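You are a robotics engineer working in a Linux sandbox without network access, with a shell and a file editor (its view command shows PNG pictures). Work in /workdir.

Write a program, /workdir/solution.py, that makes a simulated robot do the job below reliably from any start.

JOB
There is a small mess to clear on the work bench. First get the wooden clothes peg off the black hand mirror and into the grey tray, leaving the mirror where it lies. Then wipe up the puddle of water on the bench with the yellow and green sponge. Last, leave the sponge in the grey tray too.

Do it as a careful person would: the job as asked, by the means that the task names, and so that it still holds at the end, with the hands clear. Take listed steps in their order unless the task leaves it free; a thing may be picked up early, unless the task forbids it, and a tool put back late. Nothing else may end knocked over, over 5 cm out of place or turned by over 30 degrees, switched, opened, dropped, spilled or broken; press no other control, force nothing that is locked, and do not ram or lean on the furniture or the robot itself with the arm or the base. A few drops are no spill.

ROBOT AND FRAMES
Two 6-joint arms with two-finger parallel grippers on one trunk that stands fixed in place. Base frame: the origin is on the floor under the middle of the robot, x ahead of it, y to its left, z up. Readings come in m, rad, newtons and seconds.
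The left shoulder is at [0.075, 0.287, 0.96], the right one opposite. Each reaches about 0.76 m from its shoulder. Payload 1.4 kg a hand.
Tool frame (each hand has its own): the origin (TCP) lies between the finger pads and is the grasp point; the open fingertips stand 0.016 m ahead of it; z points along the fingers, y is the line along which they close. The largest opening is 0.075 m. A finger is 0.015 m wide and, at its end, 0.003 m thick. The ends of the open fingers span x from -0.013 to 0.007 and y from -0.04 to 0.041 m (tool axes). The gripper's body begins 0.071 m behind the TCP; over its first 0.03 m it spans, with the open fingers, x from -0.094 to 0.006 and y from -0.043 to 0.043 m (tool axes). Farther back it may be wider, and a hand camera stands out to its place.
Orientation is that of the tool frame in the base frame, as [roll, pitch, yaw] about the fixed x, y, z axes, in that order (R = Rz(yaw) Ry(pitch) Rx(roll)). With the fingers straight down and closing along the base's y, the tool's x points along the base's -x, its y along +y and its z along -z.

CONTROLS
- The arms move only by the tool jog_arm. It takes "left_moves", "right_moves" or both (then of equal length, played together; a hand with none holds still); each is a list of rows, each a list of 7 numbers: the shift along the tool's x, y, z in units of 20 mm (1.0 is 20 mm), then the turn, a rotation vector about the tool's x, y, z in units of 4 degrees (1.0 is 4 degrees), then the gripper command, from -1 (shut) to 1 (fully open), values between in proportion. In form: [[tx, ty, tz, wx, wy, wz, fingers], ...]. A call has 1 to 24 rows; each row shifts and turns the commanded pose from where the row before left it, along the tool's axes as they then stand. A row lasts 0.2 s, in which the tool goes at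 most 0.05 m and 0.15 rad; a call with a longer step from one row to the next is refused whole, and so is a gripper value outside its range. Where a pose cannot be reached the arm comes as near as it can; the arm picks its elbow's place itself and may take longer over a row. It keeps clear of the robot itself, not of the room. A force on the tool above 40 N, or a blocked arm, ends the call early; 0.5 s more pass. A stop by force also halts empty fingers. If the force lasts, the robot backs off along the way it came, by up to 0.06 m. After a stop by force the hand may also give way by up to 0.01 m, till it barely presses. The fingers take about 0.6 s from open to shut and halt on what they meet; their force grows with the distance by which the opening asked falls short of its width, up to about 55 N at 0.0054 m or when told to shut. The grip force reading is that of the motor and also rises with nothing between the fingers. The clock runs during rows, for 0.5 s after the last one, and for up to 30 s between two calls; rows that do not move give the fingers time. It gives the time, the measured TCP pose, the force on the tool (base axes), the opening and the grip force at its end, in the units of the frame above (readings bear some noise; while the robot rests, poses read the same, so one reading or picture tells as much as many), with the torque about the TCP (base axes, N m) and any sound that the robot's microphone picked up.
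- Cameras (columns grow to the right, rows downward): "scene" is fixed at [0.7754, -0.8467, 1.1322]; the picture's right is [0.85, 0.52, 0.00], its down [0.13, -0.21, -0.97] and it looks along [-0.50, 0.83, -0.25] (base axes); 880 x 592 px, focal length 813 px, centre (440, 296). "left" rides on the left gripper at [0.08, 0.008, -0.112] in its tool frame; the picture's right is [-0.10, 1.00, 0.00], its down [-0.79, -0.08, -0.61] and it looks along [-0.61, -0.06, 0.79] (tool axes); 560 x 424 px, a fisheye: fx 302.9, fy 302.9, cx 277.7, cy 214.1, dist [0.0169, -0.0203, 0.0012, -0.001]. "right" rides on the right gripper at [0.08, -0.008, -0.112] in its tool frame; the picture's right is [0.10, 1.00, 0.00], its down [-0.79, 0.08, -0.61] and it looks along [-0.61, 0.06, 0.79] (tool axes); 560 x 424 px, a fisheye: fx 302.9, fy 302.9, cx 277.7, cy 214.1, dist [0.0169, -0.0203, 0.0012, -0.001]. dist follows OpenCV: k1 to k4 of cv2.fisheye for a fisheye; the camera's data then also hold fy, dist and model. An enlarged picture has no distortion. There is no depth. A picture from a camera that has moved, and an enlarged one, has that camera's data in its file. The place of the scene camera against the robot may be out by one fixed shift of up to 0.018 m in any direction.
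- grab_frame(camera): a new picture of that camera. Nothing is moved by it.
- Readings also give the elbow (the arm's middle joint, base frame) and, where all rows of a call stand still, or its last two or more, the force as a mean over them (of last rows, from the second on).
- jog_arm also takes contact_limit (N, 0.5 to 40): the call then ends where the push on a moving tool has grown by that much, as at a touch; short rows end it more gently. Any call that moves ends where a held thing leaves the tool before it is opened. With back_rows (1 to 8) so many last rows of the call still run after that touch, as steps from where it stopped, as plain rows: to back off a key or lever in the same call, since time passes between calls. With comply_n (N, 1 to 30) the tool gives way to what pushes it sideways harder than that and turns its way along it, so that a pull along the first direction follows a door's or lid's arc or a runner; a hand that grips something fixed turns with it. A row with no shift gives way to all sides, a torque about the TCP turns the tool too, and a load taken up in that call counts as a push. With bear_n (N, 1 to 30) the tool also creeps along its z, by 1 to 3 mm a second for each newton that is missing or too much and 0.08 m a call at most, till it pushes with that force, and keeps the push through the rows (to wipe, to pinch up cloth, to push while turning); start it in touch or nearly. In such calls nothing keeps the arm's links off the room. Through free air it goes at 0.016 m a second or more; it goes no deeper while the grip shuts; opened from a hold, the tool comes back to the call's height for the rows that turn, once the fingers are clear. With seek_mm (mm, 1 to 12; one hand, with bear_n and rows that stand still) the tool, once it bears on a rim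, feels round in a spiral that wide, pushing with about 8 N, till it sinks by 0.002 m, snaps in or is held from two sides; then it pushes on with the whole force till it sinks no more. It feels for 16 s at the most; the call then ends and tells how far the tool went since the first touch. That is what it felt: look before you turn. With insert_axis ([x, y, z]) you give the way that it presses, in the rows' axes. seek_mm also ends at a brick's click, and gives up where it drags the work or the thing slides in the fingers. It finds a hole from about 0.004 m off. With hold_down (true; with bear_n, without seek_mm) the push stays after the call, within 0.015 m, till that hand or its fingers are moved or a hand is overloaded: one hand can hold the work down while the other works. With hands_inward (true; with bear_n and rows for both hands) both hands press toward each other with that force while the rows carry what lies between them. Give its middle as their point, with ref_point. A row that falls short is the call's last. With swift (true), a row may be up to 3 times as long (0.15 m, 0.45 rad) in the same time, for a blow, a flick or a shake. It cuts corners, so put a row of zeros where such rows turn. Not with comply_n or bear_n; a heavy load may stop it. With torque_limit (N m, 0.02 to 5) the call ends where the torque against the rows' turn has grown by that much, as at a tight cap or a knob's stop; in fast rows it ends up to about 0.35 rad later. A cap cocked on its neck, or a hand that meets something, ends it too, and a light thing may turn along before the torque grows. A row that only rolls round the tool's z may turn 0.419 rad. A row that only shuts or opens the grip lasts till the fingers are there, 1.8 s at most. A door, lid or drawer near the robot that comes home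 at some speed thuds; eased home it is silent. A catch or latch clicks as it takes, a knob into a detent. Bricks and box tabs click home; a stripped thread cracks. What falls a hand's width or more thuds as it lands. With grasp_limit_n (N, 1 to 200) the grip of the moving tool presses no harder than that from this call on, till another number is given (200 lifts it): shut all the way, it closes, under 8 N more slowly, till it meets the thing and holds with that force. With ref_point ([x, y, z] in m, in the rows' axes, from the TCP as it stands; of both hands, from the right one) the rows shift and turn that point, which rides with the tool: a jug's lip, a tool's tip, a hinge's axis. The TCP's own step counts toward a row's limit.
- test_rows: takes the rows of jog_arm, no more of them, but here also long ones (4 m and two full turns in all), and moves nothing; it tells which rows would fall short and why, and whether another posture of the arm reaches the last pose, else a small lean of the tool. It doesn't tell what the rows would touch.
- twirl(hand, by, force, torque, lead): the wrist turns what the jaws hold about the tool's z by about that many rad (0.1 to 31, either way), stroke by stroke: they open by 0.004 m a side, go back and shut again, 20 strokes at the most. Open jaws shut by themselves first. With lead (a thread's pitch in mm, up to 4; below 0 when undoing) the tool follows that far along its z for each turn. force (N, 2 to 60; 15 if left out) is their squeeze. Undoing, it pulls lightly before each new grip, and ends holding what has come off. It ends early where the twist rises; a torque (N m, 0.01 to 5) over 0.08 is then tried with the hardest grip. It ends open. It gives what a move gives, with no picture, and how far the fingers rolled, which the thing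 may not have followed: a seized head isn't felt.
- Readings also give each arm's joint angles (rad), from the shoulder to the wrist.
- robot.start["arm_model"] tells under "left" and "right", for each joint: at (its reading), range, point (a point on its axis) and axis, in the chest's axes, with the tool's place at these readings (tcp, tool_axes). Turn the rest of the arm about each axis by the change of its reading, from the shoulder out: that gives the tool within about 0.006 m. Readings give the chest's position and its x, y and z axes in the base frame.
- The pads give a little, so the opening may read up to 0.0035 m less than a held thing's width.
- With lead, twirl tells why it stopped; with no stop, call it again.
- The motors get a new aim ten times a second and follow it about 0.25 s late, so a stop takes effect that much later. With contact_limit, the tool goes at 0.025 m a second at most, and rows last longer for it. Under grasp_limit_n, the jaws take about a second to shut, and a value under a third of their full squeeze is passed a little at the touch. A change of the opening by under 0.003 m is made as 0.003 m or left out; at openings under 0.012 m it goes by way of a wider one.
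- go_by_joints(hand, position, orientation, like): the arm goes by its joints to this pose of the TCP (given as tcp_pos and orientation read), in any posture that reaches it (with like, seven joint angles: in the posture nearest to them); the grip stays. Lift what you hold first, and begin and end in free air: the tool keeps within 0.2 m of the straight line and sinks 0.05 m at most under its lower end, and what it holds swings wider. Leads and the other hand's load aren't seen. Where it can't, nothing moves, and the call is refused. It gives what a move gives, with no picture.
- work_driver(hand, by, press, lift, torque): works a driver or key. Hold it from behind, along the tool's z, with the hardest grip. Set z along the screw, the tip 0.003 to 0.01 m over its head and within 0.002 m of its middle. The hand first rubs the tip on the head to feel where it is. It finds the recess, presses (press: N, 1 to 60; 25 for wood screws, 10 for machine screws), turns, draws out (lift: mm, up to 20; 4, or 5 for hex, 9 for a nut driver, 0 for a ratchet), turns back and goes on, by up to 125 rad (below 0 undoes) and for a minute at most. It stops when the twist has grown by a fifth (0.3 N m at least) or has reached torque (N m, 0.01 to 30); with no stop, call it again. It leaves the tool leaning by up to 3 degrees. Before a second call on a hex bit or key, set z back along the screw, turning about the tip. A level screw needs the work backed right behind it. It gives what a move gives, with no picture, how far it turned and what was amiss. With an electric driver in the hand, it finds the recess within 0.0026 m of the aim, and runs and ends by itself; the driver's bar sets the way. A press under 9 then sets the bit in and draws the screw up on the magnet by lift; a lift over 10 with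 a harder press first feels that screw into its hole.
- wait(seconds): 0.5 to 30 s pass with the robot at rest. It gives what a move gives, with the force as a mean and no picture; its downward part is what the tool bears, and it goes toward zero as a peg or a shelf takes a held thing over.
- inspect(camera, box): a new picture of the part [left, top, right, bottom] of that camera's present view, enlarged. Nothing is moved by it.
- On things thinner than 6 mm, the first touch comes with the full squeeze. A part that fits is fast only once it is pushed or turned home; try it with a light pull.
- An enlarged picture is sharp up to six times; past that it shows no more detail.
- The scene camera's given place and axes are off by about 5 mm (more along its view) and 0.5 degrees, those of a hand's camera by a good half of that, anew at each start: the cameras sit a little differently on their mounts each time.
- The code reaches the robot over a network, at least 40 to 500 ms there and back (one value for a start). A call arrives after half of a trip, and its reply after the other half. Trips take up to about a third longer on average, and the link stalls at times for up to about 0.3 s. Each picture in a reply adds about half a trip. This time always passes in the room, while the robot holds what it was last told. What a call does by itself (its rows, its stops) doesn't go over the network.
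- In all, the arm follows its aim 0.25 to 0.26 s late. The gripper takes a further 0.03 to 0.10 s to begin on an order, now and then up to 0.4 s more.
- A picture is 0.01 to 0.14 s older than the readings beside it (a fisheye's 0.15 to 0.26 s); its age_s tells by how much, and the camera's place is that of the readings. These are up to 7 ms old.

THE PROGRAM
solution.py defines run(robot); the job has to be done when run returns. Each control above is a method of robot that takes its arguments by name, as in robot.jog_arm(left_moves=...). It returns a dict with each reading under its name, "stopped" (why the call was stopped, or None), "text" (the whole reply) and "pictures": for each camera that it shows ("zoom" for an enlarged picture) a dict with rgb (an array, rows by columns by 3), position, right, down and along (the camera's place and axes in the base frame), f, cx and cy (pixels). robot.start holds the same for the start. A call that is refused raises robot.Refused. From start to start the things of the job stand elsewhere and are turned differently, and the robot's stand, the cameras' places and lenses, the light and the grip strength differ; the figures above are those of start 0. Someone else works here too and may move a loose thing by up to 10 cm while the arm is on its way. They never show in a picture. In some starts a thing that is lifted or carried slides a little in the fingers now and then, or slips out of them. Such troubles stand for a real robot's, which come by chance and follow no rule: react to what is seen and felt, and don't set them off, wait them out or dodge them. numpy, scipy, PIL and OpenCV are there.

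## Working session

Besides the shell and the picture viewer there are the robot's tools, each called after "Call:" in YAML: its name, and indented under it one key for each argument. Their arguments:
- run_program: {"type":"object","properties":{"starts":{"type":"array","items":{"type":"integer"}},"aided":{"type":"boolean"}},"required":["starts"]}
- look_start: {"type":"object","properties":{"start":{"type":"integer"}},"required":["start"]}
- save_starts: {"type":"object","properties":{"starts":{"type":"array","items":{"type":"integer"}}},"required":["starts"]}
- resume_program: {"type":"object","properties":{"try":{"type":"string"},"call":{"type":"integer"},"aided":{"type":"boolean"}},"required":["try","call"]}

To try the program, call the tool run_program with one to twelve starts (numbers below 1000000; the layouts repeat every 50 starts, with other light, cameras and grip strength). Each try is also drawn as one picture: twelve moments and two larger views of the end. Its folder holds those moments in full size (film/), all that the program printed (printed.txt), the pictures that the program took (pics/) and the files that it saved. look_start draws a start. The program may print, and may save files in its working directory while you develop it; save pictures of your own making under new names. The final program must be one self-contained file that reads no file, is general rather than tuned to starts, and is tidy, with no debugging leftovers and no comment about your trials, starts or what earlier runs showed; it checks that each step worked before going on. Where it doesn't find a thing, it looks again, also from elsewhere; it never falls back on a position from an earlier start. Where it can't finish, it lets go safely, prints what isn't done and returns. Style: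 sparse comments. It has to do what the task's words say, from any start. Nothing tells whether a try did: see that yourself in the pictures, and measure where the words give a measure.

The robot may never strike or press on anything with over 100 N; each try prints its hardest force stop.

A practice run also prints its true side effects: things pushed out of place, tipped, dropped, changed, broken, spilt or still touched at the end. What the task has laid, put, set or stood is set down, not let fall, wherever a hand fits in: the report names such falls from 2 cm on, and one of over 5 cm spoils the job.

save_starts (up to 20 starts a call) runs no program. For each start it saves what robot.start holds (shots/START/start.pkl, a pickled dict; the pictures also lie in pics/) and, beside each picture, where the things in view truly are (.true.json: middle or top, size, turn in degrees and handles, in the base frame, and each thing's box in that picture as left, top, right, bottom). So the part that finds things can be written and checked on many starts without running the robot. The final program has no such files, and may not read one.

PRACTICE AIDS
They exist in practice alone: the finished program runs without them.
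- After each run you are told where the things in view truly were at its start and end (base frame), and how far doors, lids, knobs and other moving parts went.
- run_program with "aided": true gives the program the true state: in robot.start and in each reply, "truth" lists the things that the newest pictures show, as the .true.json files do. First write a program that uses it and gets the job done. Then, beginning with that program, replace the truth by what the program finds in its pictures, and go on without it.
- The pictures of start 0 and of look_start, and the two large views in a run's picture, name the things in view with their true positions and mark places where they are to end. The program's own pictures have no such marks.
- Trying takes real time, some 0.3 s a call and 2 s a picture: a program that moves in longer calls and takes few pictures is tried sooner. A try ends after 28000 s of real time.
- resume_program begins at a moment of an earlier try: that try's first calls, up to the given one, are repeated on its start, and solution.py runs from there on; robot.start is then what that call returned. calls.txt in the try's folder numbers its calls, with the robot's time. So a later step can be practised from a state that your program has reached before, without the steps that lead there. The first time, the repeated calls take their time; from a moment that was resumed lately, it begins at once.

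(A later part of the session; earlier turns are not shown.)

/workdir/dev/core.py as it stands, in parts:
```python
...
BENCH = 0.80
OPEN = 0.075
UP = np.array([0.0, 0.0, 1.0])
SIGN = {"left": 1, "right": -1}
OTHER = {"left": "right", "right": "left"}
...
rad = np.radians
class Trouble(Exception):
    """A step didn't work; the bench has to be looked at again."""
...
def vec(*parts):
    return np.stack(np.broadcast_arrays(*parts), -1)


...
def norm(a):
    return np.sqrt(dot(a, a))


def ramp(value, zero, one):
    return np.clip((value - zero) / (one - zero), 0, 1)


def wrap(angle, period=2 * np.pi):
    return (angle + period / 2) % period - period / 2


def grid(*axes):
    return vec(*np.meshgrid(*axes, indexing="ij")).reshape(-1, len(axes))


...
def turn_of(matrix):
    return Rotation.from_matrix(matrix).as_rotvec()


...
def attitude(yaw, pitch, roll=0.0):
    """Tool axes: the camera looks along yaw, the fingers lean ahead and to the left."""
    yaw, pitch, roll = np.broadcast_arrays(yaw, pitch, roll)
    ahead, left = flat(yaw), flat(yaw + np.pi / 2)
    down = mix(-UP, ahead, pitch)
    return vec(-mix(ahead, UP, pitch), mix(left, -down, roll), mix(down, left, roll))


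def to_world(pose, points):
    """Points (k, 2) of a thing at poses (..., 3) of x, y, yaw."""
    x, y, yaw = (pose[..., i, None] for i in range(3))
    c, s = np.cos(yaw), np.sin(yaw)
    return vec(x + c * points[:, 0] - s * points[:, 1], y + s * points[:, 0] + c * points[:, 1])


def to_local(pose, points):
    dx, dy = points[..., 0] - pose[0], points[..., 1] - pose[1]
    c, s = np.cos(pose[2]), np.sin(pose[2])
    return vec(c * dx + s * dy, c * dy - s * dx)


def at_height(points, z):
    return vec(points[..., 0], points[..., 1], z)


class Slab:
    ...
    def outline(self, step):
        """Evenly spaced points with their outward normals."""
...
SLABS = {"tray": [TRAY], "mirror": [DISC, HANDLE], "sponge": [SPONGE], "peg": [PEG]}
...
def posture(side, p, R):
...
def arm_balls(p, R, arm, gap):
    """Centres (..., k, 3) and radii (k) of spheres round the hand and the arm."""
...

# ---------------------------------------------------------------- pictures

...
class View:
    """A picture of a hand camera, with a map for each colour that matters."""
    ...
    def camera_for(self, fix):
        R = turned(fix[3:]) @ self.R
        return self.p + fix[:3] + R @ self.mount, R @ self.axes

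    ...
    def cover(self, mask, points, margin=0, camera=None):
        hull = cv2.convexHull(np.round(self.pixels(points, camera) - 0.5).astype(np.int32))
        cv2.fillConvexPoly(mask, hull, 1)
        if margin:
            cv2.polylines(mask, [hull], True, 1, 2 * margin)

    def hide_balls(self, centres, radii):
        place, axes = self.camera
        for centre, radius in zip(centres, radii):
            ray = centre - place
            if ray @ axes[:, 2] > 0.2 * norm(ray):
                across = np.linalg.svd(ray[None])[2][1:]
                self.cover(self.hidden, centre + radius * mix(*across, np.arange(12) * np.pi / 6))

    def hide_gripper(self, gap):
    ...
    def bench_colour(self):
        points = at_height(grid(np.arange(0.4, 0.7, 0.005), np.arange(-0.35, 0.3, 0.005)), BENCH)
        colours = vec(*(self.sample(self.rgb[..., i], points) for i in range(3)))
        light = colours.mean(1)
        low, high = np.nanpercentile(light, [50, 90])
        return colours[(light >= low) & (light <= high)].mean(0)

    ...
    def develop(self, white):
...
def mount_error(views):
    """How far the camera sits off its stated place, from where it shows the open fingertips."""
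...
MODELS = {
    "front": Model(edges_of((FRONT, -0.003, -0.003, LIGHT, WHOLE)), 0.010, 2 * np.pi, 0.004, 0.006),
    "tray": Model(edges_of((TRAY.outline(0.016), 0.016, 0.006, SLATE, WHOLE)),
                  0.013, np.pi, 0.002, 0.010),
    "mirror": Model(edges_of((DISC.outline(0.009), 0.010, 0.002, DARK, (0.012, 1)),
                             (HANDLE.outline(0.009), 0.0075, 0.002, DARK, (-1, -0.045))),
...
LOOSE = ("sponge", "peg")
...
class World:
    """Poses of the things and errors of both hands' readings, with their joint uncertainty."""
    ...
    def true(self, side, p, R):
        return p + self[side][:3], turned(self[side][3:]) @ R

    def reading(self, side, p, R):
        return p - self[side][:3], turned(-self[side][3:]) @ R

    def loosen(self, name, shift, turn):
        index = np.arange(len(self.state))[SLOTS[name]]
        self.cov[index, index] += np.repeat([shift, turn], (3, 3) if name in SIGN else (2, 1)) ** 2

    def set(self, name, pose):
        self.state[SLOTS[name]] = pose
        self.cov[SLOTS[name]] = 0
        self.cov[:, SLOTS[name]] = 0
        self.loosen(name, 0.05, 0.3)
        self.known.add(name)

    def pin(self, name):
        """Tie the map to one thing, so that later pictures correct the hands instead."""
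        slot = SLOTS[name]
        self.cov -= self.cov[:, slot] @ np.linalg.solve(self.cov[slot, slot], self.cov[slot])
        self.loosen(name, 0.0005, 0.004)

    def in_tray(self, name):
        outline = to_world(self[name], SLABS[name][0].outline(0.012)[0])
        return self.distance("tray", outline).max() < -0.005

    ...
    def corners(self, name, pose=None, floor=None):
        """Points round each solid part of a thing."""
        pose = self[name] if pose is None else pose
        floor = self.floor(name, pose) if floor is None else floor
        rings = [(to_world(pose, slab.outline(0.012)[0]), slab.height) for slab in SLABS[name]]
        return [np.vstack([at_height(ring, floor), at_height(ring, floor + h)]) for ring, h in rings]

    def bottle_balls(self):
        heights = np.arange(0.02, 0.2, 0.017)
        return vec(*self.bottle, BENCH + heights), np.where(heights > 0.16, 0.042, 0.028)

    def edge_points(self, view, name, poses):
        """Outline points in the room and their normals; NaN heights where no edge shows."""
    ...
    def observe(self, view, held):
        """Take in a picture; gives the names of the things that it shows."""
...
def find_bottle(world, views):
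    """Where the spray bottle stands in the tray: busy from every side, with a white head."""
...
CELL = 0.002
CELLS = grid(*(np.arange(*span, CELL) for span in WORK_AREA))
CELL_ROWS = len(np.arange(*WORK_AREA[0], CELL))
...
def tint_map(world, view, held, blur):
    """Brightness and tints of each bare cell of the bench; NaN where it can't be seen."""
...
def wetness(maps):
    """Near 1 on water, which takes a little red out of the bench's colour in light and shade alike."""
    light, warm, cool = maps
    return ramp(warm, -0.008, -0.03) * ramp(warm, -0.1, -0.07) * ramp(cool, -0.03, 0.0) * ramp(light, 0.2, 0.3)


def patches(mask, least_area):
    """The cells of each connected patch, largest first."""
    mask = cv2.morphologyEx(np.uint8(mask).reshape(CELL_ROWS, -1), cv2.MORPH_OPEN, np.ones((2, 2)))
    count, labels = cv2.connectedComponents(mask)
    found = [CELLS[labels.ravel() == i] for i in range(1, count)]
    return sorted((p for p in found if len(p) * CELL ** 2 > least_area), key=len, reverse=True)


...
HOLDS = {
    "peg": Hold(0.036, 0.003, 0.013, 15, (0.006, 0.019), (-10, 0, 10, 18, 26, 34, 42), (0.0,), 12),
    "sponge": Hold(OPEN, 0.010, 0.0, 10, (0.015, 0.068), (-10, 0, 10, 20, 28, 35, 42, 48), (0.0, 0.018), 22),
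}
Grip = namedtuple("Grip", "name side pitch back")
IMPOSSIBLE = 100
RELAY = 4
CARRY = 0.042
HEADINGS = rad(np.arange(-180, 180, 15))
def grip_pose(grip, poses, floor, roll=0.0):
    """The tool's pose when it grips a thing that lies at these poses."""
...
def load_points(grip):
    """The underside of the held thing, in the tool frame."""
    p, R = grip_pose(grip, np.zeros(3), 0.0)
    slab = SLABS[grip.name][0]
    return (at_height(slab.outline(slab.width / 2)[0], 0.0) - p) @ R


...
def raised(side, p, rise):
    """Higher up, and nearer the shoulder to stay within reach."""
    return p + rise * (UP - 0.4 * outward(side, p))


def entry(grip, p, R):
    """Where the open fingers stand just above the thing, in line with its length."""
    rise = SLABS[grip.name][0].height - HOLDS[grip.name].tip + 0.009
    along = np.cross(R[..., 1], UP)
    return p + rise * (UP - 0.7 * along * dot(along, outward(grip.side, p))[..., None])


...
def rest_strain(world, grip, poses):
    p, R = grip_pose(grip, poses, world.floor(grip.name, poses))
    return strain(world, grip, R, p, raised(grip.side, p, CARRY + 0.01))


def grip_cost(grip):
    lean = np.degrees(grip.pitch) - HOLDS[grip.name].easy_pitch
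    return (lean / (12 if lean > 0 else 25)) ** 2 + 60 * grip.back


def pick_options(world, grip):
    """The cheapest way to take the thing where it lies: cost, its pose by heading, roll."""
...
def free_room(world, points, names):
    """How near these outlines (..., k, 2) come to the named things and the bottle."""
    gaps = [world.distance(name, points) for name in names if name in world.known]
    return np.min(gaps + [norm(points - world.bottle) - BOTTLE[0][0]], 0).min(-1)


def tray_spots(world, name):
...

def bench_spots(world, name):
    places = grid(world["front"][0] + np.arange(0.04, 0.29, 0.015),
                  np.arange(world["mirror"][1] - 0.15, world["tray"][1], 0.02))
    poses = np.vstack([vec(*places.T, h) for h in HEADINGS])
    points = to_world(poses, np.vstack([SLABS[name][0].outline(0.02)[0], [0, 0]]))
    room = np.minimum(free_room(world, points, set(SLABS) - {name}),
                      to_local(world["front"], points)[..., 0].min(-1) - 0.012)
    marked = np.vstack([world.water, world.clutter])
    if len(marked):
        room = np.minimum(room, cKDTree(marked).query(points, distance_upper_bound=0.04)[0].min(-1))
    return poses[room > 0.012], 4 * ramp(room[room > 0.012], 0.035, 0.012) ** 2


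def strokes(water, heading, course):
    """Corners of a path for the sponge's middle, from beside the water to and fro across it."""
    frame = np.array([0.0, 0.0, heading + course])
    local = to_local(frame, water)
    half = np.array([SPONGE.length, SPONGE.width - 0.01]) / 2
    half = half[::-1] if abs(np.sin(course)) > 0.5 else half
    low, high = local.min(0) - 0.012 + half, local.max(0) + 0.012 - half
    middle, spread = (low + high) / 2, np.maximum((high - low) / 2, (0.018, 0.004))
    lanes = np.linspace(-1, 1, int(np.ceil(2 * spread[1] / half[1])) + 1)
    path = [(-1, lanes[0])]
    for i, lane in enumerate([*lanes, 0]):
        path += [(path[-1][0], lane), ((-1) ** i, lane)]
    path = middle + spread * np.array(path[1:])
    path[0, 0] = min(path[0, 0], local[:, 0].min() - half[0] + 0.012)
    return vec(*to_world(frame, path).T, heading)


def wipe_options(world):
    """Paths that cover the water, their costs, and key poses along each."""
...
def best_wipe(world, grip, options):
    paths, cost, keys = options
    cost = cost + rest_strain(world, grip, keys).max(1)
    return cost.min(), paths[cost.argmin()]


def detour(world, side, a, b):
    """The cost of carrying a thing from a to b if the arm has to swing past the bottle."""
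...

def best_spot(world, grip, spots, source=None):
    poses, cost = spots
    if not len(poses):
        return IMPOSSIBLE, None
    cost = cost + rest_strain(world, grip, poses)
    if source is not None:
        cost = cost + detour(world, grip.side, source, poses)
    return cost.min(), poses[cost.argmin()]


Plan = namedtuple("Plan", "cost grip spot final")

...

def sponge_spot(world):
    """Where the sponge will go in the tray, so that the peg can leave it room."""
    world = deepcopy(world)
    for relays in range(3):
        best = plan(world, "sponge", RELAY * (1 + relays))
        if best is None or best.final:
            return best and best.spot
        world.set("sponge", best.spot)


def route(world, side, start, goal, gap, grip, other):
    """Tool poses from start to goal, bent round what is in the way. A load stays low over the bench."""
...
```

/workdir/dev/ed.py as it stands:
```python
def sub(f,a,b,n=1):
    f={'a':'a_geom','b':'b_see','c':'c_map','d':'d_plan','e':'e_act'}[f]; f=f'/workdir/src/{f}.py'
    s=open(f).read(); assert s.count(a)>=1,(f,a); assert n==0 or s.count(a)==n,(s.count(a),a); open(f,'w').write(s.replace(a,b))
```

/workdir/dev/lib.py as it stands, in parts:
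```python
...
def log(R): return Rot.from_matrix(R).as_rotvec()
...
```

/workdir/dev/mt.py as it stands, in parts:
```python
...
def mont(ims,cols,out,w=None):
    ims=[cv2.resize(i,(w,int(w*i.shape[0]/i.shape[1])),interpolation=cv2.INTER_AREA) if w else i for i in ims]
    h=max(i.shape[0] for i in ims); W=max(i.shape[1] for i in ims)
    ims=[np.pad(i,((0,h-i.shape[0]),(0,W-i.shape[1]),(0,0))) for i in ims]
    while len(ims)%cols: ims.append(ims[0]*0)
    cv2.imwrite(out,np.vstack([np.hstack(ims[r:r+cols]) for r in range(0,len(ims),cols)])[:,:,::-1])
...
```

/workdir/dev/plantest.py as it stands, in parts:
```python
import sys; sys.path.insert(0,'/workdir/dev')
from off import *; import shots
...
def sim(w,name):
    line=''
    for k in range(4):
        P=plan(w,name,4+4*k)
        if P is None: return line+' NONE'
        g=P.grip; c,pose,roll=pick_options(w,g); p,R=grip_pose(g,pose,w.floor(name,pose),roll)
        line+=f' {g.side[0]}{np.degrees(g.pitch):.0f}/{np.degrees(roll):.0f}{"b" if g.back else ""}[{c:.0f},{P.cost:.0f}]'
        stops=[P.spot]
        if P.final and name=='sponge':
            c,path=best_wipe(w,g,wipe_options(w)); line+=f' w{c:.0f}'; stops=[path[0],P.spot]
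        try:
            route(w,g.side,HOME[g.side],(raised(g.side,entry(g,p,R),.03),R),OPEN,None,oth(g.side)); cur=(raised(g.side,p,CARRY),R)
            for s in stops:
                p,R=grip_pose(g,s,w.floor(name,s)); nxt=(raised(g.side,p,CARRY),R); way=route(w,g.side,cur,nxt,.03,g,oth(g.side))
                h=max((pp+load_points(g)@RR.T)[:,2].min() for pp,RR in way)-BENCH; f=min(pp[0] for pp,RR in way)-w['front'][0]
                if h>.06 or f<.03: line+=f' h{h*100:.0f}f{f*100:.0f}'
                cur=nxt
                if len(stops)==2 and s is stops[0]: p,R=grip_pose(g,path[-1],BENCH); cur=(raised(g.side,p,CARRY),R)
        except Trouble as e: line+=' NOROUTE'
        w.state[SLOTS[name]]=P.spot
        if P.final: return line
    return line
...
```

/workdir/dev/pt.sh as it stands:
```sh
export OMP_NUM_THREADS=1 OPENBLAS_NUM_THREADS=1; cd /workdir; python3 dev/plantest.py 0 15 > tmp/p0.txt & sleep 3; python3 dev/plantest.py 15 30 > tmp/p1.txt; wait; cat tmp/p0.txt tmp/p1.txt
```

```bash
cd /workdir; python3 - <<'E'
import sys; sys.path.insert(0,'dev')
from ed import sub
f='src/d_plan.py'; s=open(f).read()
i=s.index('Plan = namedtuple'); j=s.index('def sponge_spot(')
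s=s[:i]+'''# With `wipe`, the water comes before the spot. A spot that isn't `final` lies on the bench.
Plan = namedtuple("Plan", "cost grip wipe spot final")


def plan(world, name, relays, held=None):
    """The best grip and what to do with it, looking ahead to one change of grip."""
    hold, relay = HOLDS[name], RELAY * (1 + relays)
    grips = [Grip(name, side, rad(pitch), back) for side, pitch, back in product(SIGN, hold.pitches, hold.backs)]
    first = {held: 0} if held else {g: pick_options(world, g)[0] + grip_cost(g) for g in grips}
    first = {g: cost for g, cost in first.items() if cost < IMPOSSIBLE}
    wet = name == "sponge" and len(world.water) > 0
    source = world.water.mean(0) if wet else world[name]
    spots, wipes = tray_spots(world, name), wet and wipe_options(world)
    stow = {g: best_spot(world, g, spots, source) for g in grips}
    wipe = {g: best_wipe(world, g, wipes)[0] + grip_cost(g) / 2 if wet else 0 for g in grips}
    plans = [Plan(cost + wipe[g] + stow[g][0], g, wet, stow[g][1], True) for g, cost in first.items()]
    second = {g: stow[g][0] + grip_cost(g) for g in grips if stow[g][0] < IMPOSSIBLE}
    if first and second and min(p.cost for p in plans) > min(first.values()) + min(second.values()) + relay:
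        poses, room = bench_spots(world, name)
        table = {g: rest_strain(world, g, poses) for g in {*first, *second}}
        regrip = {g: second[g] + np.minimum(table[g], rest_strain(world, g, poses + (0, 0, np.pi)))
                  for g in second}
        for wipe_first in {False, wet} if len(poses) else ():
            onward = np.min([cost + (0 if wipe_first else wipe[g]) for g, cost in regrip.items()], 0)
            onward += room + (2 if wipe_first else marks_cost(world.water, name, poses))
            for g, cost in first.items():
                total = cost + relay + table[g] + onward + detour(world, g.side, world[name], poses)
                plans.append(Plan(total.min() + wipe_first * wipe[g], g, wipe_first, poses[total.argmin()], False))
    return min((p for p in plans if p.cost < IMPOSSIBLE), key=lambda p: p.cost, default=None)


'''+s[j:]
i=s.index('def bench_spots('); j=s.index('def strokes(')
s=s[:i]+'''def marks_cost(marks, name, poses):
    """The cost of laying the thing on or near these marked points of the bench."""
    if not len(marks):
        return np.zeros(len(poses))
    points = to_world(poses, np.vstack([SLABS[name][0].outline(0.02)[0], [0, 0]]))
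    room = cKDTree(marks).query(points, distance_upper_bound=0.04)[0].min(-1)
    return 3 * ramp(room, 0.03, 0.01) ** 2 + IMPOSSIBLE * (room < 0.01)


def bench_spots(world, name):
    places = grid(world["front"][0] + np.arange(0.04, 0.29, 0.015),
                  np.arange(world["mirror"][1] - 0.15, world["tray"][1], 0.02))
    poses = np.vstack([vec(*places.T, h) for h in HEADINGS])
    points = to_world(poses, SLABS[name][0].outline(0.02)[0])
    room = np.minimum(free_room(world, points, set(SLABS) - {name}),
                      to_local(world["front"], points)[..., 0].min(-1) - 0.012)
    cost = 4 * ramp(room, 0.035, 0.012) ** 2 + marks_cost(world.clutter, name, poses)
    keep = (room > 0.012) & (cost < IMPOSSIBLE)
    return poses[keep], cost[keep]


'''+s[j:]
s=s.replace('''        best = plan(world, "sponge", RELAY * (1 + relays))''','''        best = plan(world, "sponge", relays)''').replace('''        world.set("sponge", best.spot)
''','''        world.set("sponge", best.spot)
        if best.wipe:
            world.water = world.water[:0]
''')
s=s.replace('''def best_spot(world, grip, spots, source=None):
    poses, cost = spots
    if not len(poses):
        return IMPOSSIBLE, None
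    cost = cost + rest_strain(world, grip, poses)
    if source is not None:
        cost = cost + detour(world, grip.side, source, poses)
''','''def best_spot(world, grip, spots, source):
    poses, cost = spots
    if not len(poses):
        return IMPOSSIBLE, None
    cost = cost + rest_strain(world, grip, poses) + detour(world, grip.side, source, poses)
''')
open(f,'w').write(s)
s=open('dev/plantest.py').read()
s=s.replace("plan(w,name,4+4*k)","plan(w,name,k)").replace("if P.final and name=='sponge':","if P.wipe:").replace("        if P.final: return line","        if P.wipe: w.water=w.water[:0]\n        if P.final: return line")
open('dev/plantest.py','w').write(s)
E
cat > src/e_act.py <<'E'
# ---------------------------------------------------------------- acting

# Poses to look from (x, y, z, yaw in degrees); the last of each hand is where it waits.
VIEWPOINTS = {"left": [(0.33, 0.10, 1.07, 0), (0.31, 0.38, 1.07, -15)],
              "right": [(0.33, -0.12, 1.07, 10), (0.31, -0.36, 1.07, 35)]}


def viewpoint(side, index):
    *p, yaw = VIEWPOINTS[side][index]
    return np.array(p), attitude(rad(yaw), rad(28))


class Hand:
    def __init__(self, side):
        self.side = side
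        self.command, self.grip = 1.0, None
        self.mount_error, self.white = np.zeros(3), None
        self.open_views, self.looked_from = [], None

    def read(self, reply):
        self.p = np.array(reply[f"{self.side}_tcp_pos"])
        self.R = Rotation.from_euler("xyz", reply[f"{self.side}_orientation"]).as_matrix()
        self.gap, self.force = reply[f"{self.side}_finger_gap"], reply[f"{self.side}_finger_force"]

    def holds(self, name):
        least, most = HOLDS[name].gaps
        return least < self.gap < most and self.force > 0.3 * HOLDS[name].force

    def calibrate(self, view):
        if len(self.open_views) < 5 and self.gap > OPEN - 0.001:
            view.mount = view.mount - self.mount_error
            self.open_views.append(view)
            error = mount_error(self.open_views)
            if error is not None and norm(error) < 0.012:
                self.mount_error = error
            view.mount = view.mount + self.mount_error


class Job:
    def __init__(self, robot):
        self.robot, self.world = robot, World()
        self.hands = {side: Hand(side) for side in SIGN}
        self.relays = dict.fromkeys(LOOSE, 0)
        self.deeper = dict.fromkeys(LOOSE, 0.0)
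        self.spill = None
        self.read(robot.start)
        for side, hand in self.hands.items():
            hand.calibrate(View(robot.start["pictures"][side], hand))

    def read(self, reply):
        for hand in self.hands.values():
            hand.read(reply)
        return reply

    def pose(self, hand):
        return self.world.true(hand.side, hand.p, hand.R)

    def balls(self, hand):
        p, R = self.pose(hand)
        return arm_balls(p, R, posture(hand.side, p, R), hand.gap)

    def held(self):
        return [hand.grip.name for hand in self.hands.values() if hand.grip]

    # -- moving

    def jog(self, hand, rows, **options):
        rows = [[*map(float, row), hand.command] for row in rows]
        for i in range(0, len(rows), 24):
            reply = self.read(self.robot.jog_arm(**{f"{hand.side}_moves": rows[i:i + 24]}, **options))
            self.follow_load(hand)
            if reply["stopped"]:
                raise Trouble(f"the {hand.side} arm stopped: {reply['stopped']}")

    def follow_load(self, hand):
        if hand.grip:
            name, (p, R) = hand.grip.name, self.pose(hand)
            ahead = np.cross(R[:, 1], UP)
            self.world.set(name, np.r_[(p + hand.grip.back * ahead)[:2], np.arctan2(ahead[1], ahead[0])])
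            if not hand.holds(name):
                hand.grip = None
                raise Trouble(f"the {name} slipped out of the fingers")

    def settle(self, hand):
        for _ in range(4):
            before = hand.p
            self.read(self.robot.wait(seconds=0.5))
            if norm(hand.p - before) < 0.0008:
                break
        self.follow_load(hand)

    def follow(self, hand, poses, step):
        """Go through these poses in rows of at most `step`, easing in and out."""
        ps, Rs = zip((hand.p, hand.R), *(self.world.reading(hand.side, *pose) for pose in poses))
        ps, Rs = np.array(ps), Rotation.from_matrix(np.array(Rs))
        turns = (Rs[:-1].inv() * Rs[1:]).magnitude()
        run = np.r_[0, np.cumsum(np.maximum(norm(np.diff(ps, axis=0)) / step, turns / 0.1) + 1e-6)]
        t = np.linspace(0, 1, int(np.ceil(1.2 * run[-1])) + 2)
        at = np.clip(run[-1] * (t - 0.2 * np.sin(2 * np.pi * t) / (2 * np.pi)), 0, run[-1])
        ps, Rs = vec(*(np.interp(at, run, c) for c in ps.T)), Slerp(run, Rs)(at)
        back = Rs[:-1].inv()
        self.jog(hand, np.c_[back.apply(np.diff(ps, axis=0)) / 0.02, (back * Rs[1:]).as_rotvec() / rad(4)])
        self.settle(hand)

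    def miss(self, hand, p, R):
        now = self.pose(hand)
        return max(norm(p - now[0]), 0.06 * norm(turn_of(R @ now[1].T)))

    def reach(self, hand, p, R, tolerance, tries=3):
        """Go straight to a pose, making up for what the soft joints fall short."""
        for _ in range(tries):
            if self.miss(hand, p, R) > tolerance:
                self.follow(hand, [(p, R)], 0.012)

    def travel(self, hand, p, R):
        if self.miss(hand, p, R) > 0.02:
            way = route(self.world, hand.side, self.pose(hand), (p, R), hand.gap, hand.grip,
                        self.balls(self.hands[OTHER[hand.side]]))
            self.follow(hand, way, 0.02 if hand.grip else 0.03)
        self.reach(hand, p, R, 0.008, 2)

    def rise(self, hand, height):
        p, R = self.pose(hand)
        self.reach(hand, raised(hand.side, p, height), R, 0.006, 2)

    def park(self, hand):
        self.travel(hand, *self.world.true(hand.side, *viewpoint(hand.side, -1)))
        self.open(hand, OPEN)

    def open(self, hand, gap):
        command = 2 * gap / OPEN - 1
        hand.grip = None
        if command != hand.command:
            hand.command = command
            self.jog(hand, np.zeros((2, 6)))

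    # -- looking

    def view_of(self, picture, hand):
        world, view = self.world, View(picture, hand)
        view.camera = view.camera_for(world[hand.side])
        view.hide_gripper(hand.gap)
        centres, radii = self.balls(self.hands[OTHER[hand.side]])
        view.hide_balls(centres, radii + 0.012)
        if world.bottle_spot is not None:
            view.hide_balls(*world.bottle_balls())
        for holder in self.hands.values():
            if holder.grip:
                name, (p, R) = holder.grip.name, self.pose(holder)
                floor = p[2] + (load_points(holder.grip) @ R[2]).mean()
                for part in world.corners(name, world[name], floor):
                    view.cover(view.hidden, part, int(0.012 * view.f / norm(p - view.camera[0])))
        if hand.white is None:
            hand.white = view.bench_colour()
        view.develop(hand.white)
        return view

    def look(self, hand):
        joints = posture(hand.side, hand.p, hand.R).joints
        moved = 0 if hand.looked_from is None else min(norm(joints - hand.looked_from), 1.5)
        hand.looked_from = joints
        self.world.loosen(hand.side, 0.0005 + 0.008 * moved, 0.003 + 0.025 * moved)
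        picture = self.robot.grab_frame(camera=hand.side)["pictures"][hand.side]
        hand.calibrate(View(picture, hand))
        view = self.view_of(picture, hand)
        view.seen = self.world.observe(view, self.held())
        return view

    def tour(self, enough=lambda seen: False):
        """Look from the viewpoints until what was seen is enough; both hands end where they wait."""
        views, seen = [], set()
        for side, index in product(SIGN, (0, 1)):
            hand = self.hands[side]
            self.travel(hand, *self.world.true(side, *viewpoint(side, index)))
            views.append(self.look(hand))
            views[-1].tray = self.world["tray"]
            seen |= views[-1].seen
            if index and enough(seen):
                break
        return views, seen

    def survey(self):
        """Find everything, before the hands come down anywhere."""
        world = self.world
        for hand in self.hands.values():
            self.follow(hand, [(vec(*hand.p[:2], 1.07), hand.R)], 0.03)
        for _ in range(3):
            views, seen = self.tour()
            if world.known < set(MODELS):
                continue
            world.pin("mirror")
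            world.bottle_spot, clearness = find_bottle(world, [(v, v.tray) for v in views if "tray" in v.seen])
            for view in views:
                view.hide_balls(*world.bottle_balls())
            maps = np.array([tint_map(world, view, (), 1.5) for view in views])
            world.water = self.spill = find_puddle(world, maps)
            coloured = np.abs(maps[:, 1]) > 0.1
            world.clutter = CELLS[coloured.any(0) & (coloured | np.isnan(maps[:, 1])).all(0)][::5]
            if clearness > 0.25 and len(world.water):
                world.sponge_spot = sponge_spot(world)
                return
        raise Trouble("not everything was found on the bench")

    def check_water(self, hand):
        """Look closely where the puddle was; what can't be seen keeps its old state."""
        world, view = self.world, self.look(hand)
        area = CELLS[cKDTree(self.spill).query(CELLS, distance_upper_bound=0.03)[0] < 0.03]
        pixels = view.pixels(at_height(area, BENCH))
        middle, half = (pixels.min(0) + pixels.max(0)) / 2, max(np.ptp(pixels, axis=0).max() / 2, 36)
        box = np.r_[middle - half, middle + half].clip(0, np.tile(view.hidden.shape[::-1], 2))
        if (box[2:] - box[:2]).min() < 20:
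            return 0.0
        zoom = self.robot.inspect(camera=hand.side, box=[int(v) for v in box])["pictures"]["zoom"]
        zoom = self.view_of(zoom, hand)
        maps = tint_map(world, zoom, self.held(), 0.002 * zoom.f / norm(zoom.camera[0] - vec(*area.mean(0), BENCH)))
        world.water, share = water_left(maps, area, self.spill, world.water)
        return share

    # -- steps of the job

    def aim(self, hand, name, target, tolerance):
        """Bring the hand to a pose that goes by the thing's place, checking it in the picture."""
        for _ in range(4):
            before = self.world[name]
            self.reach(hand, *target(), tolerance / 2, 2)
            if name not in self.look(hand).seen or norm((self.world[name] - before)[:2]) > 0.02:
                raise Trouble(f"the {name} isn't where it was")
            if self.miss(hand, *target()) < tolerance:
                return
        if self.miss(hand, *target()) > 2 * tolerance:
            raise Trouble(f"the hand doesn't get to the {name}")

    def pick(self, name):
        world, hold = self.world, HOLDS[name]
        for _ in range(4):
            best = plan(world, name, self.relays[name])
            if best is None:
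                raise Trouble(f"no grip on the {name} is within reach")
            grip, hand = best.grip, self.hands[best.grip.side]
            _, pose, roll = pick_options(world, grip)
            p, R = grip_pose(grip, pose, world.floor(name, pose), roll)
            self.park(self.hands[OTHER[hand.side]])
            self.travel(hand, raised(hand.side, entry(grip, p, R), 0.03), R)
            if name not in self.look(hand).seen:
                raise Trouble(f"the {name} isn't where it was")
            cost, now, roll = pick_options(world, grip)
            if cost < IMPOSSIBLE and norm((now - pose)[:2]) < 0.03 and abs(wrap(now[2] - pose[2])) < 0.35:
                break
        else:
            raise Trouble(f"the {name} can't be lined up with")

        def grasp():
            pose = world[name]
            pose[2] = now[2] + wrap(pose[2] - now[2], np.pi)
            return grip_pose(grip, pose, world.floor(name, pose) - self.deeper[name], roll)

        self.open(hand, hold.opening)
        self.aim(hand, name, lambda: (entry(grip, *grasp()), grasp()[1]), 0.003)
        self.aim(hand, name, grasp, 0.0025)
        hand.command = -1.0
        self.jog(hand, np.zeros((1, 6)), grasp_limit_n=hold.force)
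        self.settle(hand)
        if not hand.holds(name):
            self.deeper[name] += 0.002 if hand.gap < hold.gaps[0] else -0.002
            raise Trouble(f"the fingers didn't close on the {name}")
        hand.grip, self.deeper[name] = grip, 0.0
        p, R = self.pose(hand)
        lift = BENCH + CARRY - world.floor(name, world[name])
        self.reach(hand, raised(hand.side, p, lift), attitude(now[2], grip.pitch), 0.006, 2)

    def carry(self, hand, pose):
        """Bring the load above a pose; gives the tool's pose that sets it down there."""
        p, R = grip_pose(hand.grip, pose, self.world.floor(hand.grip.name, pose))
        self.travel(hand, raised(hand.side, p, CARRY), R)
        self.look(hand)
        self.reach(hand, raised(hand.side, p, 0.025), R, 0.003)
        return p, R

    def wipe(self, hand):
        world = self.world
        cost, path = best_wipe(world, hand.grip, wipe_options(world))
        if cost >= IMPOSSIBLE:
            raise Trouble("the water is out of reach")
        p, R = self.carry(hand, path[0])
        self.reach(hand, p, R, 0.002, 2)
        points = grip_pose(hand.grip, path, BENCH)[0]
        press = (self.pose(hand)[0][2] - p[2] - 0.012) * UP
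        self.follow(hand, [(point + press, R) for point in points], 0.01)
        self.rise(hand, CARRY + 0.01)
        world.water = world.water[:0]

    def put(self, hand, pose):
        grip = hand.grip
        p, R = self.carry(hand, pose)
        if grip.name == "sponge" and not len(self.world.water) and self.world.in_tray("sponge"):
            self.check_water(self.hands[OTHER[hand.side]])
            if len(self.world.water):
                return self.rise(hand, CARRY - 0.025)
        self.reach(hand, p - 0.002 * UP, R, 0.003, 2)
        self.open(hand, HOLDS[grip.name].opening)
        self.follow(hand, [(entry(grip, *self.pose(hand)), R)], 0.01)
        self.rise(hand, 0.035)
        if grip.name not in self.look(hand).seen:
            raise Trouble(f"the {grip.name} doesn't show where it was put")

    def deliver(self, hand):
        name = hand.grip.name
        best = plan(self.world, name, self.relays[name], hand.grip)
        if best is None:
            raise Trouble(f"the {name} can't be taken anywhere with this grip")
        if best.wipe:
            return self.wipe(hand)
        self.relays[name] += not best.final
        self.put(hand, best.spot)

    def undone(self):
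        world = self.world
        steps = (("peg", "the peg isn't in the tray", not world.in_tray("peg")),
                 ("sponge", "the water isn't wiped up", len(world.water) > 0),
                 ("sponge", "the sponge isn't in the tray", not world.in_tray("sponge")))
        return [(name, text) for name, text, left in steps if left]

    def inspect_result(self):
        for hand in self.hands.values():
            self.park(hand)
        seen = set()
        for side, hand in self.hands.items():
            self.travel(hand, *self.world.true(side, *viewpoint(side, 0)))
            share = self.check_water(hand)
            seen |= self.look(hand).seen
            self.park(hand)
            seen |= self.look(hand).seen
            if share > 0.9 and seen >= set(LOOSE):
                return
        raise Trouble("the result can't be seen")

    def recover(self):
        """Free the empty hands and look at the bench again."""
        for hand in self.hands.values():
            if hand.grip is None and self.pose(hand)[0][2] < BENCH + 0.09:
                self.open(hand, max(hand.gap + 0.01, HOLDS["peg"].opening) if hand.gap < 0.03 else OPEN)
                self.rise(hand, 0.06)
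        if not self.held():
            for hand in self.hands.values():
                self.park(hand)
            self.tour(lambda seen: seen >= set(SLABS))

    def work(self):
        self.survey()
        troubles, lost = 0, False
        for _ in range(60):
            try:
                if lost:
                    self.recover()
                    lost = False
                holder = next((hand for hand in self.hands.values() if hand.grip), None)
                if holder:
                    self.deliver(holder)
                elif self.undone():
                    self.pick(self.undone()[0][0])
                else:
                    self.inspect_result()
                    if not self.undone():
                        return
            except Trouble as trouble:
                print(f"{trouble}; looking again")
                troubles, lost = troubles + 1, True
                if troubles > 14:
                    raise
        raise Trouble("too many tries")


def run(robot):
    job = Job(robot)
    try:
        job.work()
        print("Done: peg and sponge are in the tray, and the bench is dry.")
    except Trouble as trouble:
        print(f"Not finished: {trouble}")
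E
cat >> src/c_map.py <<'E'
def find_puddle(world, maps):
    """Cells that look wet in at least two views and dry in hardly any."""
    wet = np.array([wetness(m) for m in maps])
    count = np.isfinite(wet).sum(0)
    mask = (np.nansum(wet, 0) > 0.5 * count) & ((wet > 0.4).sum(0) >= np.minimum(count, 2).clip(1))
    found = patches(mask & (CELLS[:, 1] < world["tray"][1]), 0.4e-4)
    if not found or len(found[0]) * CELL ** 2 < 5e-4:
        return CELLS[:0]
    return np.vstack([p for p in found if norm(p.mean(0) - found[0].mean(0)) < 0.07])


def water_left(maps, area, spill, before):
    """The wet cells of this area, and the share of the spill's place that was in view."""
    wet = wetness(maps)
    inside = cKDTree(area).query(CELLS, distance_upper_bound=CELL)[0] < CELL / 2
    index = cKDTree(CELLS)
    unseen = before[np.isnan(wet[index.query(before)[1]])]
    left = np.vstack([unseen, *patches(inside & (wet > 0.6), 0.25e-4)])
    return left, np.isfinite(wet[index.query(spill)[1]]).mean()


E
python3 - <<'E'
import sys; sys.path.insert(0,'/workdir/dev')
from ed import sub
sub('a','import Rotation\n','import Rotation, Slerp\n')
E
cat > dev/dbg.py <<'E'
"""development wrapper: logs to log.txt, saves overlays"""
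import sys,time,traceback,pickle,os; sys.path.insert(0,'/workdir/dev')
import core; from core import *
np.set_printoptions(precision=3,suppress=True,linewidth=200)
def overlay(w,view,seen=None):
    im=view.rgb.copy(); im[view.hidden>0]=im[view.hidden>0]*.8+(0,0,35); im=im.clip(0,255).astype(np.uint8)
    for name in w.known:
        P,_=w.edge_points(view,name,w[name]); P=P[np.isfinite(P[:,2])]
        for u in view.pixels(P): cv2.circle(im,(int(u[0]),int(u[1])),1,(255,0,255) if seen is None or name in seen else (0,255,255),-1)
    if len(w.water):
        for u in view.pixels(at_height(w.water[::(9 if len(w.water)>200 else 1)],BENCH)): cv2.circle(im,(int(u[0]),int(u[1])),0,(0,0,255),-1)
    return im[::-1,::-1,::-1].copy()
def run(robot):
    LOG=open('log.txt','w',buffering=1); S=dict(n=0,clock=0,truth={},calls=0); L=lambda *a: print('%5.0f'%S['clock'],*a,file=LOG); os.makedirs('ov',exist_ok=True); summary=[]
    class Proxy:
        Refused=robot.Refused; start=robot.start
        def __getattr__(s,k):
            def f(**kw):
                r=getattr(robot,k)(**kw); S['clock']=r.get('clock',S['clock']); S['calls']+=1
                for t in r.get('truth',[]) or []: S['truth'][t['name']]=t
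                if r.get('stopped'): L('STOPPED',S['calls'],r['stopped'],r['text'][:300].replace('\n',' '))
                return r
            return f
    def wrapm(name,post=None,pre=None):
        f=getattr(Job,name); f=getattr(f,'orig',f)
        def g(self,*a,**k):
            if pre: pre(self,*a,**k)
            r=f(self,*a,**k)
            if post: post(self,r,*a,**k)
            return r
        g.orig=f; setattr(Job,name,g)
    def plook(j,v,hand):
        S['n']+=1; im=overlay(j.world,v,v.seen); cv2.putText(im,f"{S['n']} {hand.side} t{S['clock']:.0f}",(5,20),0,.7,(0,255,255),2); cv2.imwrite(f"ov/{S['n']:03d}.jpg",im)
        w=j.world; L(' look',S['n'],hand.side[0],' '.join(f'{n[0]}{v.fits[n]:.1f}' for n in MODELS if n in v.seen),'fix',np.round(w[hand.side][:3]*1000),np.round(np.degrees(w[hand.side][3:]),1),'tcp',j.pose(hand)[0],'sp',w['sponge'],'peg',w['peg'])
    wrapm('look',plook)
    def pfollow(j,r,hand,poses,step):
        p,R=j.pose(hand); L('   move',hand.side[0],len(poses),p,'err',np.round((p-poses[-1][0])*1000,1),'%.1f'%np.degrees(norm(turn_of(R@poses[-1][1].T))),'gap %.4f %.1fN'%(hand.gap,hand.force),'D %.3f'%posture(hand.side,hand.p,hand.R).stretch,'#',S['calls'])
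    wrapm('follow',pfollow)
    for n in ('pick','put','wipe','recover','inspect_result','park'):
        wrapm(n,None,lambda j,*a,n=n:L(n.upper(),*[getattr(x,'side',x) for x in a],'#',S['calls']))
    wrapm('survey',lambda j,r:L('survey water',len(j.world.water),j.world.water.mean(0),np.ptp(j.world.water,axis=0),'bottle',j.world.bottle,'mount',[h.mount_error*1000 for h in j.hands.values()]))
    wrapm('check_water',lambda j,r,h:L('WATER',len(j.world.water),'share %.2f'%r))
    def patch(name,post):
        f=getattr(core,name); f=getattr(f,'orig',f)
        def g(*a,**k):
            r=f(*a,**k); post(r,*a,**k); return r
        g.orig=f; setattr(core,name,g)
    patch('plan',lambda P,w,name,relays,held=None:L('  plan',name,'held' if held else '',P and '%.1f %s pitch %.0f back %.3f wipe %s final %s %s'%(P.cost,P.grip.side,np.degrees(P.grip.pitch),P.grip.back,P.wipe,P.final,P.spot)))
    def pw(r,maps,area,spill,before):
        wet=np.nan_to_num(wetness(maps),nan=.3).reshape(CELL_ROWS,-1); a=np.nan_to_num(maps[1]).reshape(CELL_ROWS,-1)
        i0,j0=((area.min(0)-CELLS[0])/CELL).astype(int); i1,j1=((area.max(0)-CELLS[0])/CELL).astype(int)
        cv2.imwrite(f"ov/{S['n']:03d}w.jpg",cv2.resize(np.hstack([wet[i0:i1,j0:j1][::-1,::-1]*255,(128+a[i0:i1,j0:j1][::-1,::-1]*2500).clip(0,255)]).astype(np.uint8),None,fx=4,fy=4,interpolation=cv2.INTER_NEAREST))
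    patch('water_left',pw)
    core.print=lambda *a:(L('PRINT',*a),print(*[str(x)[:110] for x in a]))
    try: core.run(Proxy())
    except Exception: L(traceback.format_exc()); print(traceback.format_exc()[-500:])
    L('END calls',S['calls'],'looks',S['n'])
E
cat > dev/mk.sh <<'E'
cd /workdir; cat src/*.py > dev/core.py; python3 -m pyflakes dev/core.py 2>/dev/null; python3 -c "import sys; sys.path.insert(0,'dev'); import core"
if [ "$1" = final ]; then cp dev/core.py solution.py; else printf 'import sys\nsys.path.insert(0,"/workdir/dev")\nfrom dbg import run\n' > solution.py; fi
E
cat > dev/ov.py <<'E'
import sys,glob,cv2,numpy as np,os; sys.path.insert(0,'/workdir/dev')
from mt import mont
ims=[]; w=int(sys.argv[2]); cols=int(sys.argv[3])
for run in sys.argv[1].split(','):
    d=sorted(glob.glob(f'/workdir/runs/*_start{run}'))[-1] if '_' not in run else '/workdir/runs/'+run
    fs=sorted(glob.glob(d+'/ov/*.jpg'))
    if len(sys.argv)>4:
        keep=set()
        for a in sys.argv[4].split(','):
            lo,hi=(a.split('-')+[a])[:2]; keep|=set(range(int(lo),int(hi)+1))
        fs=[f for f in fs if int(os.path.basename(f)[:3]) in keep]
    for f in fs:
        im=cv2.imread(f)[:,:,::-1]
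        ims.append(np.vstack([im[:26],im[110:]]) if im.shape[0]==424 else im)
mont(ims,cols,'/workdir/tmp/m0.png',w)
E
bash dev/mk.sh; bash dev/pt.sh
```

```text
0 peg  r10/0[1,20] l26/0[0,15] h26f2       sponge  l35/4b[1,18] w4 h5f-10 4s
1 peg  r10/0[1,16] l26/0[0,11]             sponge  l35/0b[0,4] w0 4s
2 peg  l42/0[1,14] h5f3                    sponge  l42/-4b[1,17] l28/0[0,8] w0 5s
3 peg  r10/0[1,10] l10/0[0,5]              sponge  l35/-4[2,14] w0 5s
4 peg  l34/4[2,8]                          sponge  r42/0[0,7] w2 3s
5 peg  r10/0[1,11] l10/0[0,6] NOROUTE      sponge  l48/0b[0,19] l28/0[0,8] w0 6s
6 peg  l34/8[3,16]                         sponge  l48/12[6,15] w0 3s
7 peg  l34/4[2,14]                         sponge  r42/-8[3,14] w2 4s
8 peg  r10/0[1,17] l10/0[0,12] h5f-1       sponge  l35/0[3,17] w2 h15f1 4s
9 peg  l34/0[0,6]                          sponge  l35/4[0,5] w2 3s
10 peg  l34/4[2,13]                         sponge  l35/0b[0,6] w0 3s
11 peg  l34/4[2,16]                         sponge  r42/-4[1,22] l28/0b[0,15] w2 h16f-6 6s
12 peg  l42/8[3,11]                         sponge  l35/-4[1,5] w2 3s
13 peg  r10/0[1,16] l18/0[0,12] h20f3       sponge  l48/0b[0,21] w2 h4f2 h15f1 4s
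14 peg  r10/0[1,20] l10/0[0,14] h20f-0      sponge  r42/-16[8,30] w0 l28/0b[0,11] h18f-1 6s
15 peg  l34/4[2,10]                         sponge  l35/4[0,4] w0 3s
16 peg  l34/4[2,19]                         sponge  l35/0b[2,22] w7 h7f-9 4s
17 peg  r10/0[1,21] l18/0[0,16] NOROUTE     sponge  r42/4b[1,24] w0 l35/0b[0,12] h5f-10 6s
18 peg  r42/0[0,11]                         sponge  r20/12[5,17] w0 l-10/0[0,6] 5s
19 peg  l42/8[3,11]                         sponge  l42/12[6,11] w1 3s
20 peg  r42/0[0,16]                         sponge  r48/-4b[1,18] l20/0[0,8] w0 5s
21 peg  r10/0[1,15] l18/0[0,11] h21f4       sponge  r28/-4[0,13] l35/0b[0,9] w0 h5f2 7s
22 peg  r42/0[0,12]                         sponge  l28/-4[2,15] w6 3s
23 peg  r10/0[1,17] l26/0[0,12]             sponge  r42/-4[0,12] l35/0b[0,4] w0 7s
24 peg  l34/8[3,15]                         sponge  r42/0b[0,19] l35/0b[0,11] w2 h4f3 h5f1 5s
25 peg  r42/0[0,13]                         sponge  r28/-16[9,23] w0 l20/0[0,8] 5s
26 peg  r10/0[1,17] l10/0[0,12] h15f0       sponge  r28/0[0,18] w0 l28/0b[0,12] h19f1 6s
27 peg  r42/0[0,13] h5f3                    sponge  l35/0[0,12] w0 4s
28 peg  r42/0[0,12]                         sponge  l28/-4[1,10] w0 3s
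29 peg  r10/0[1,17] l-10/0[1,11] NOROUTE    sponge  l42/12b[7,30] w7 h10f-8 4s
```

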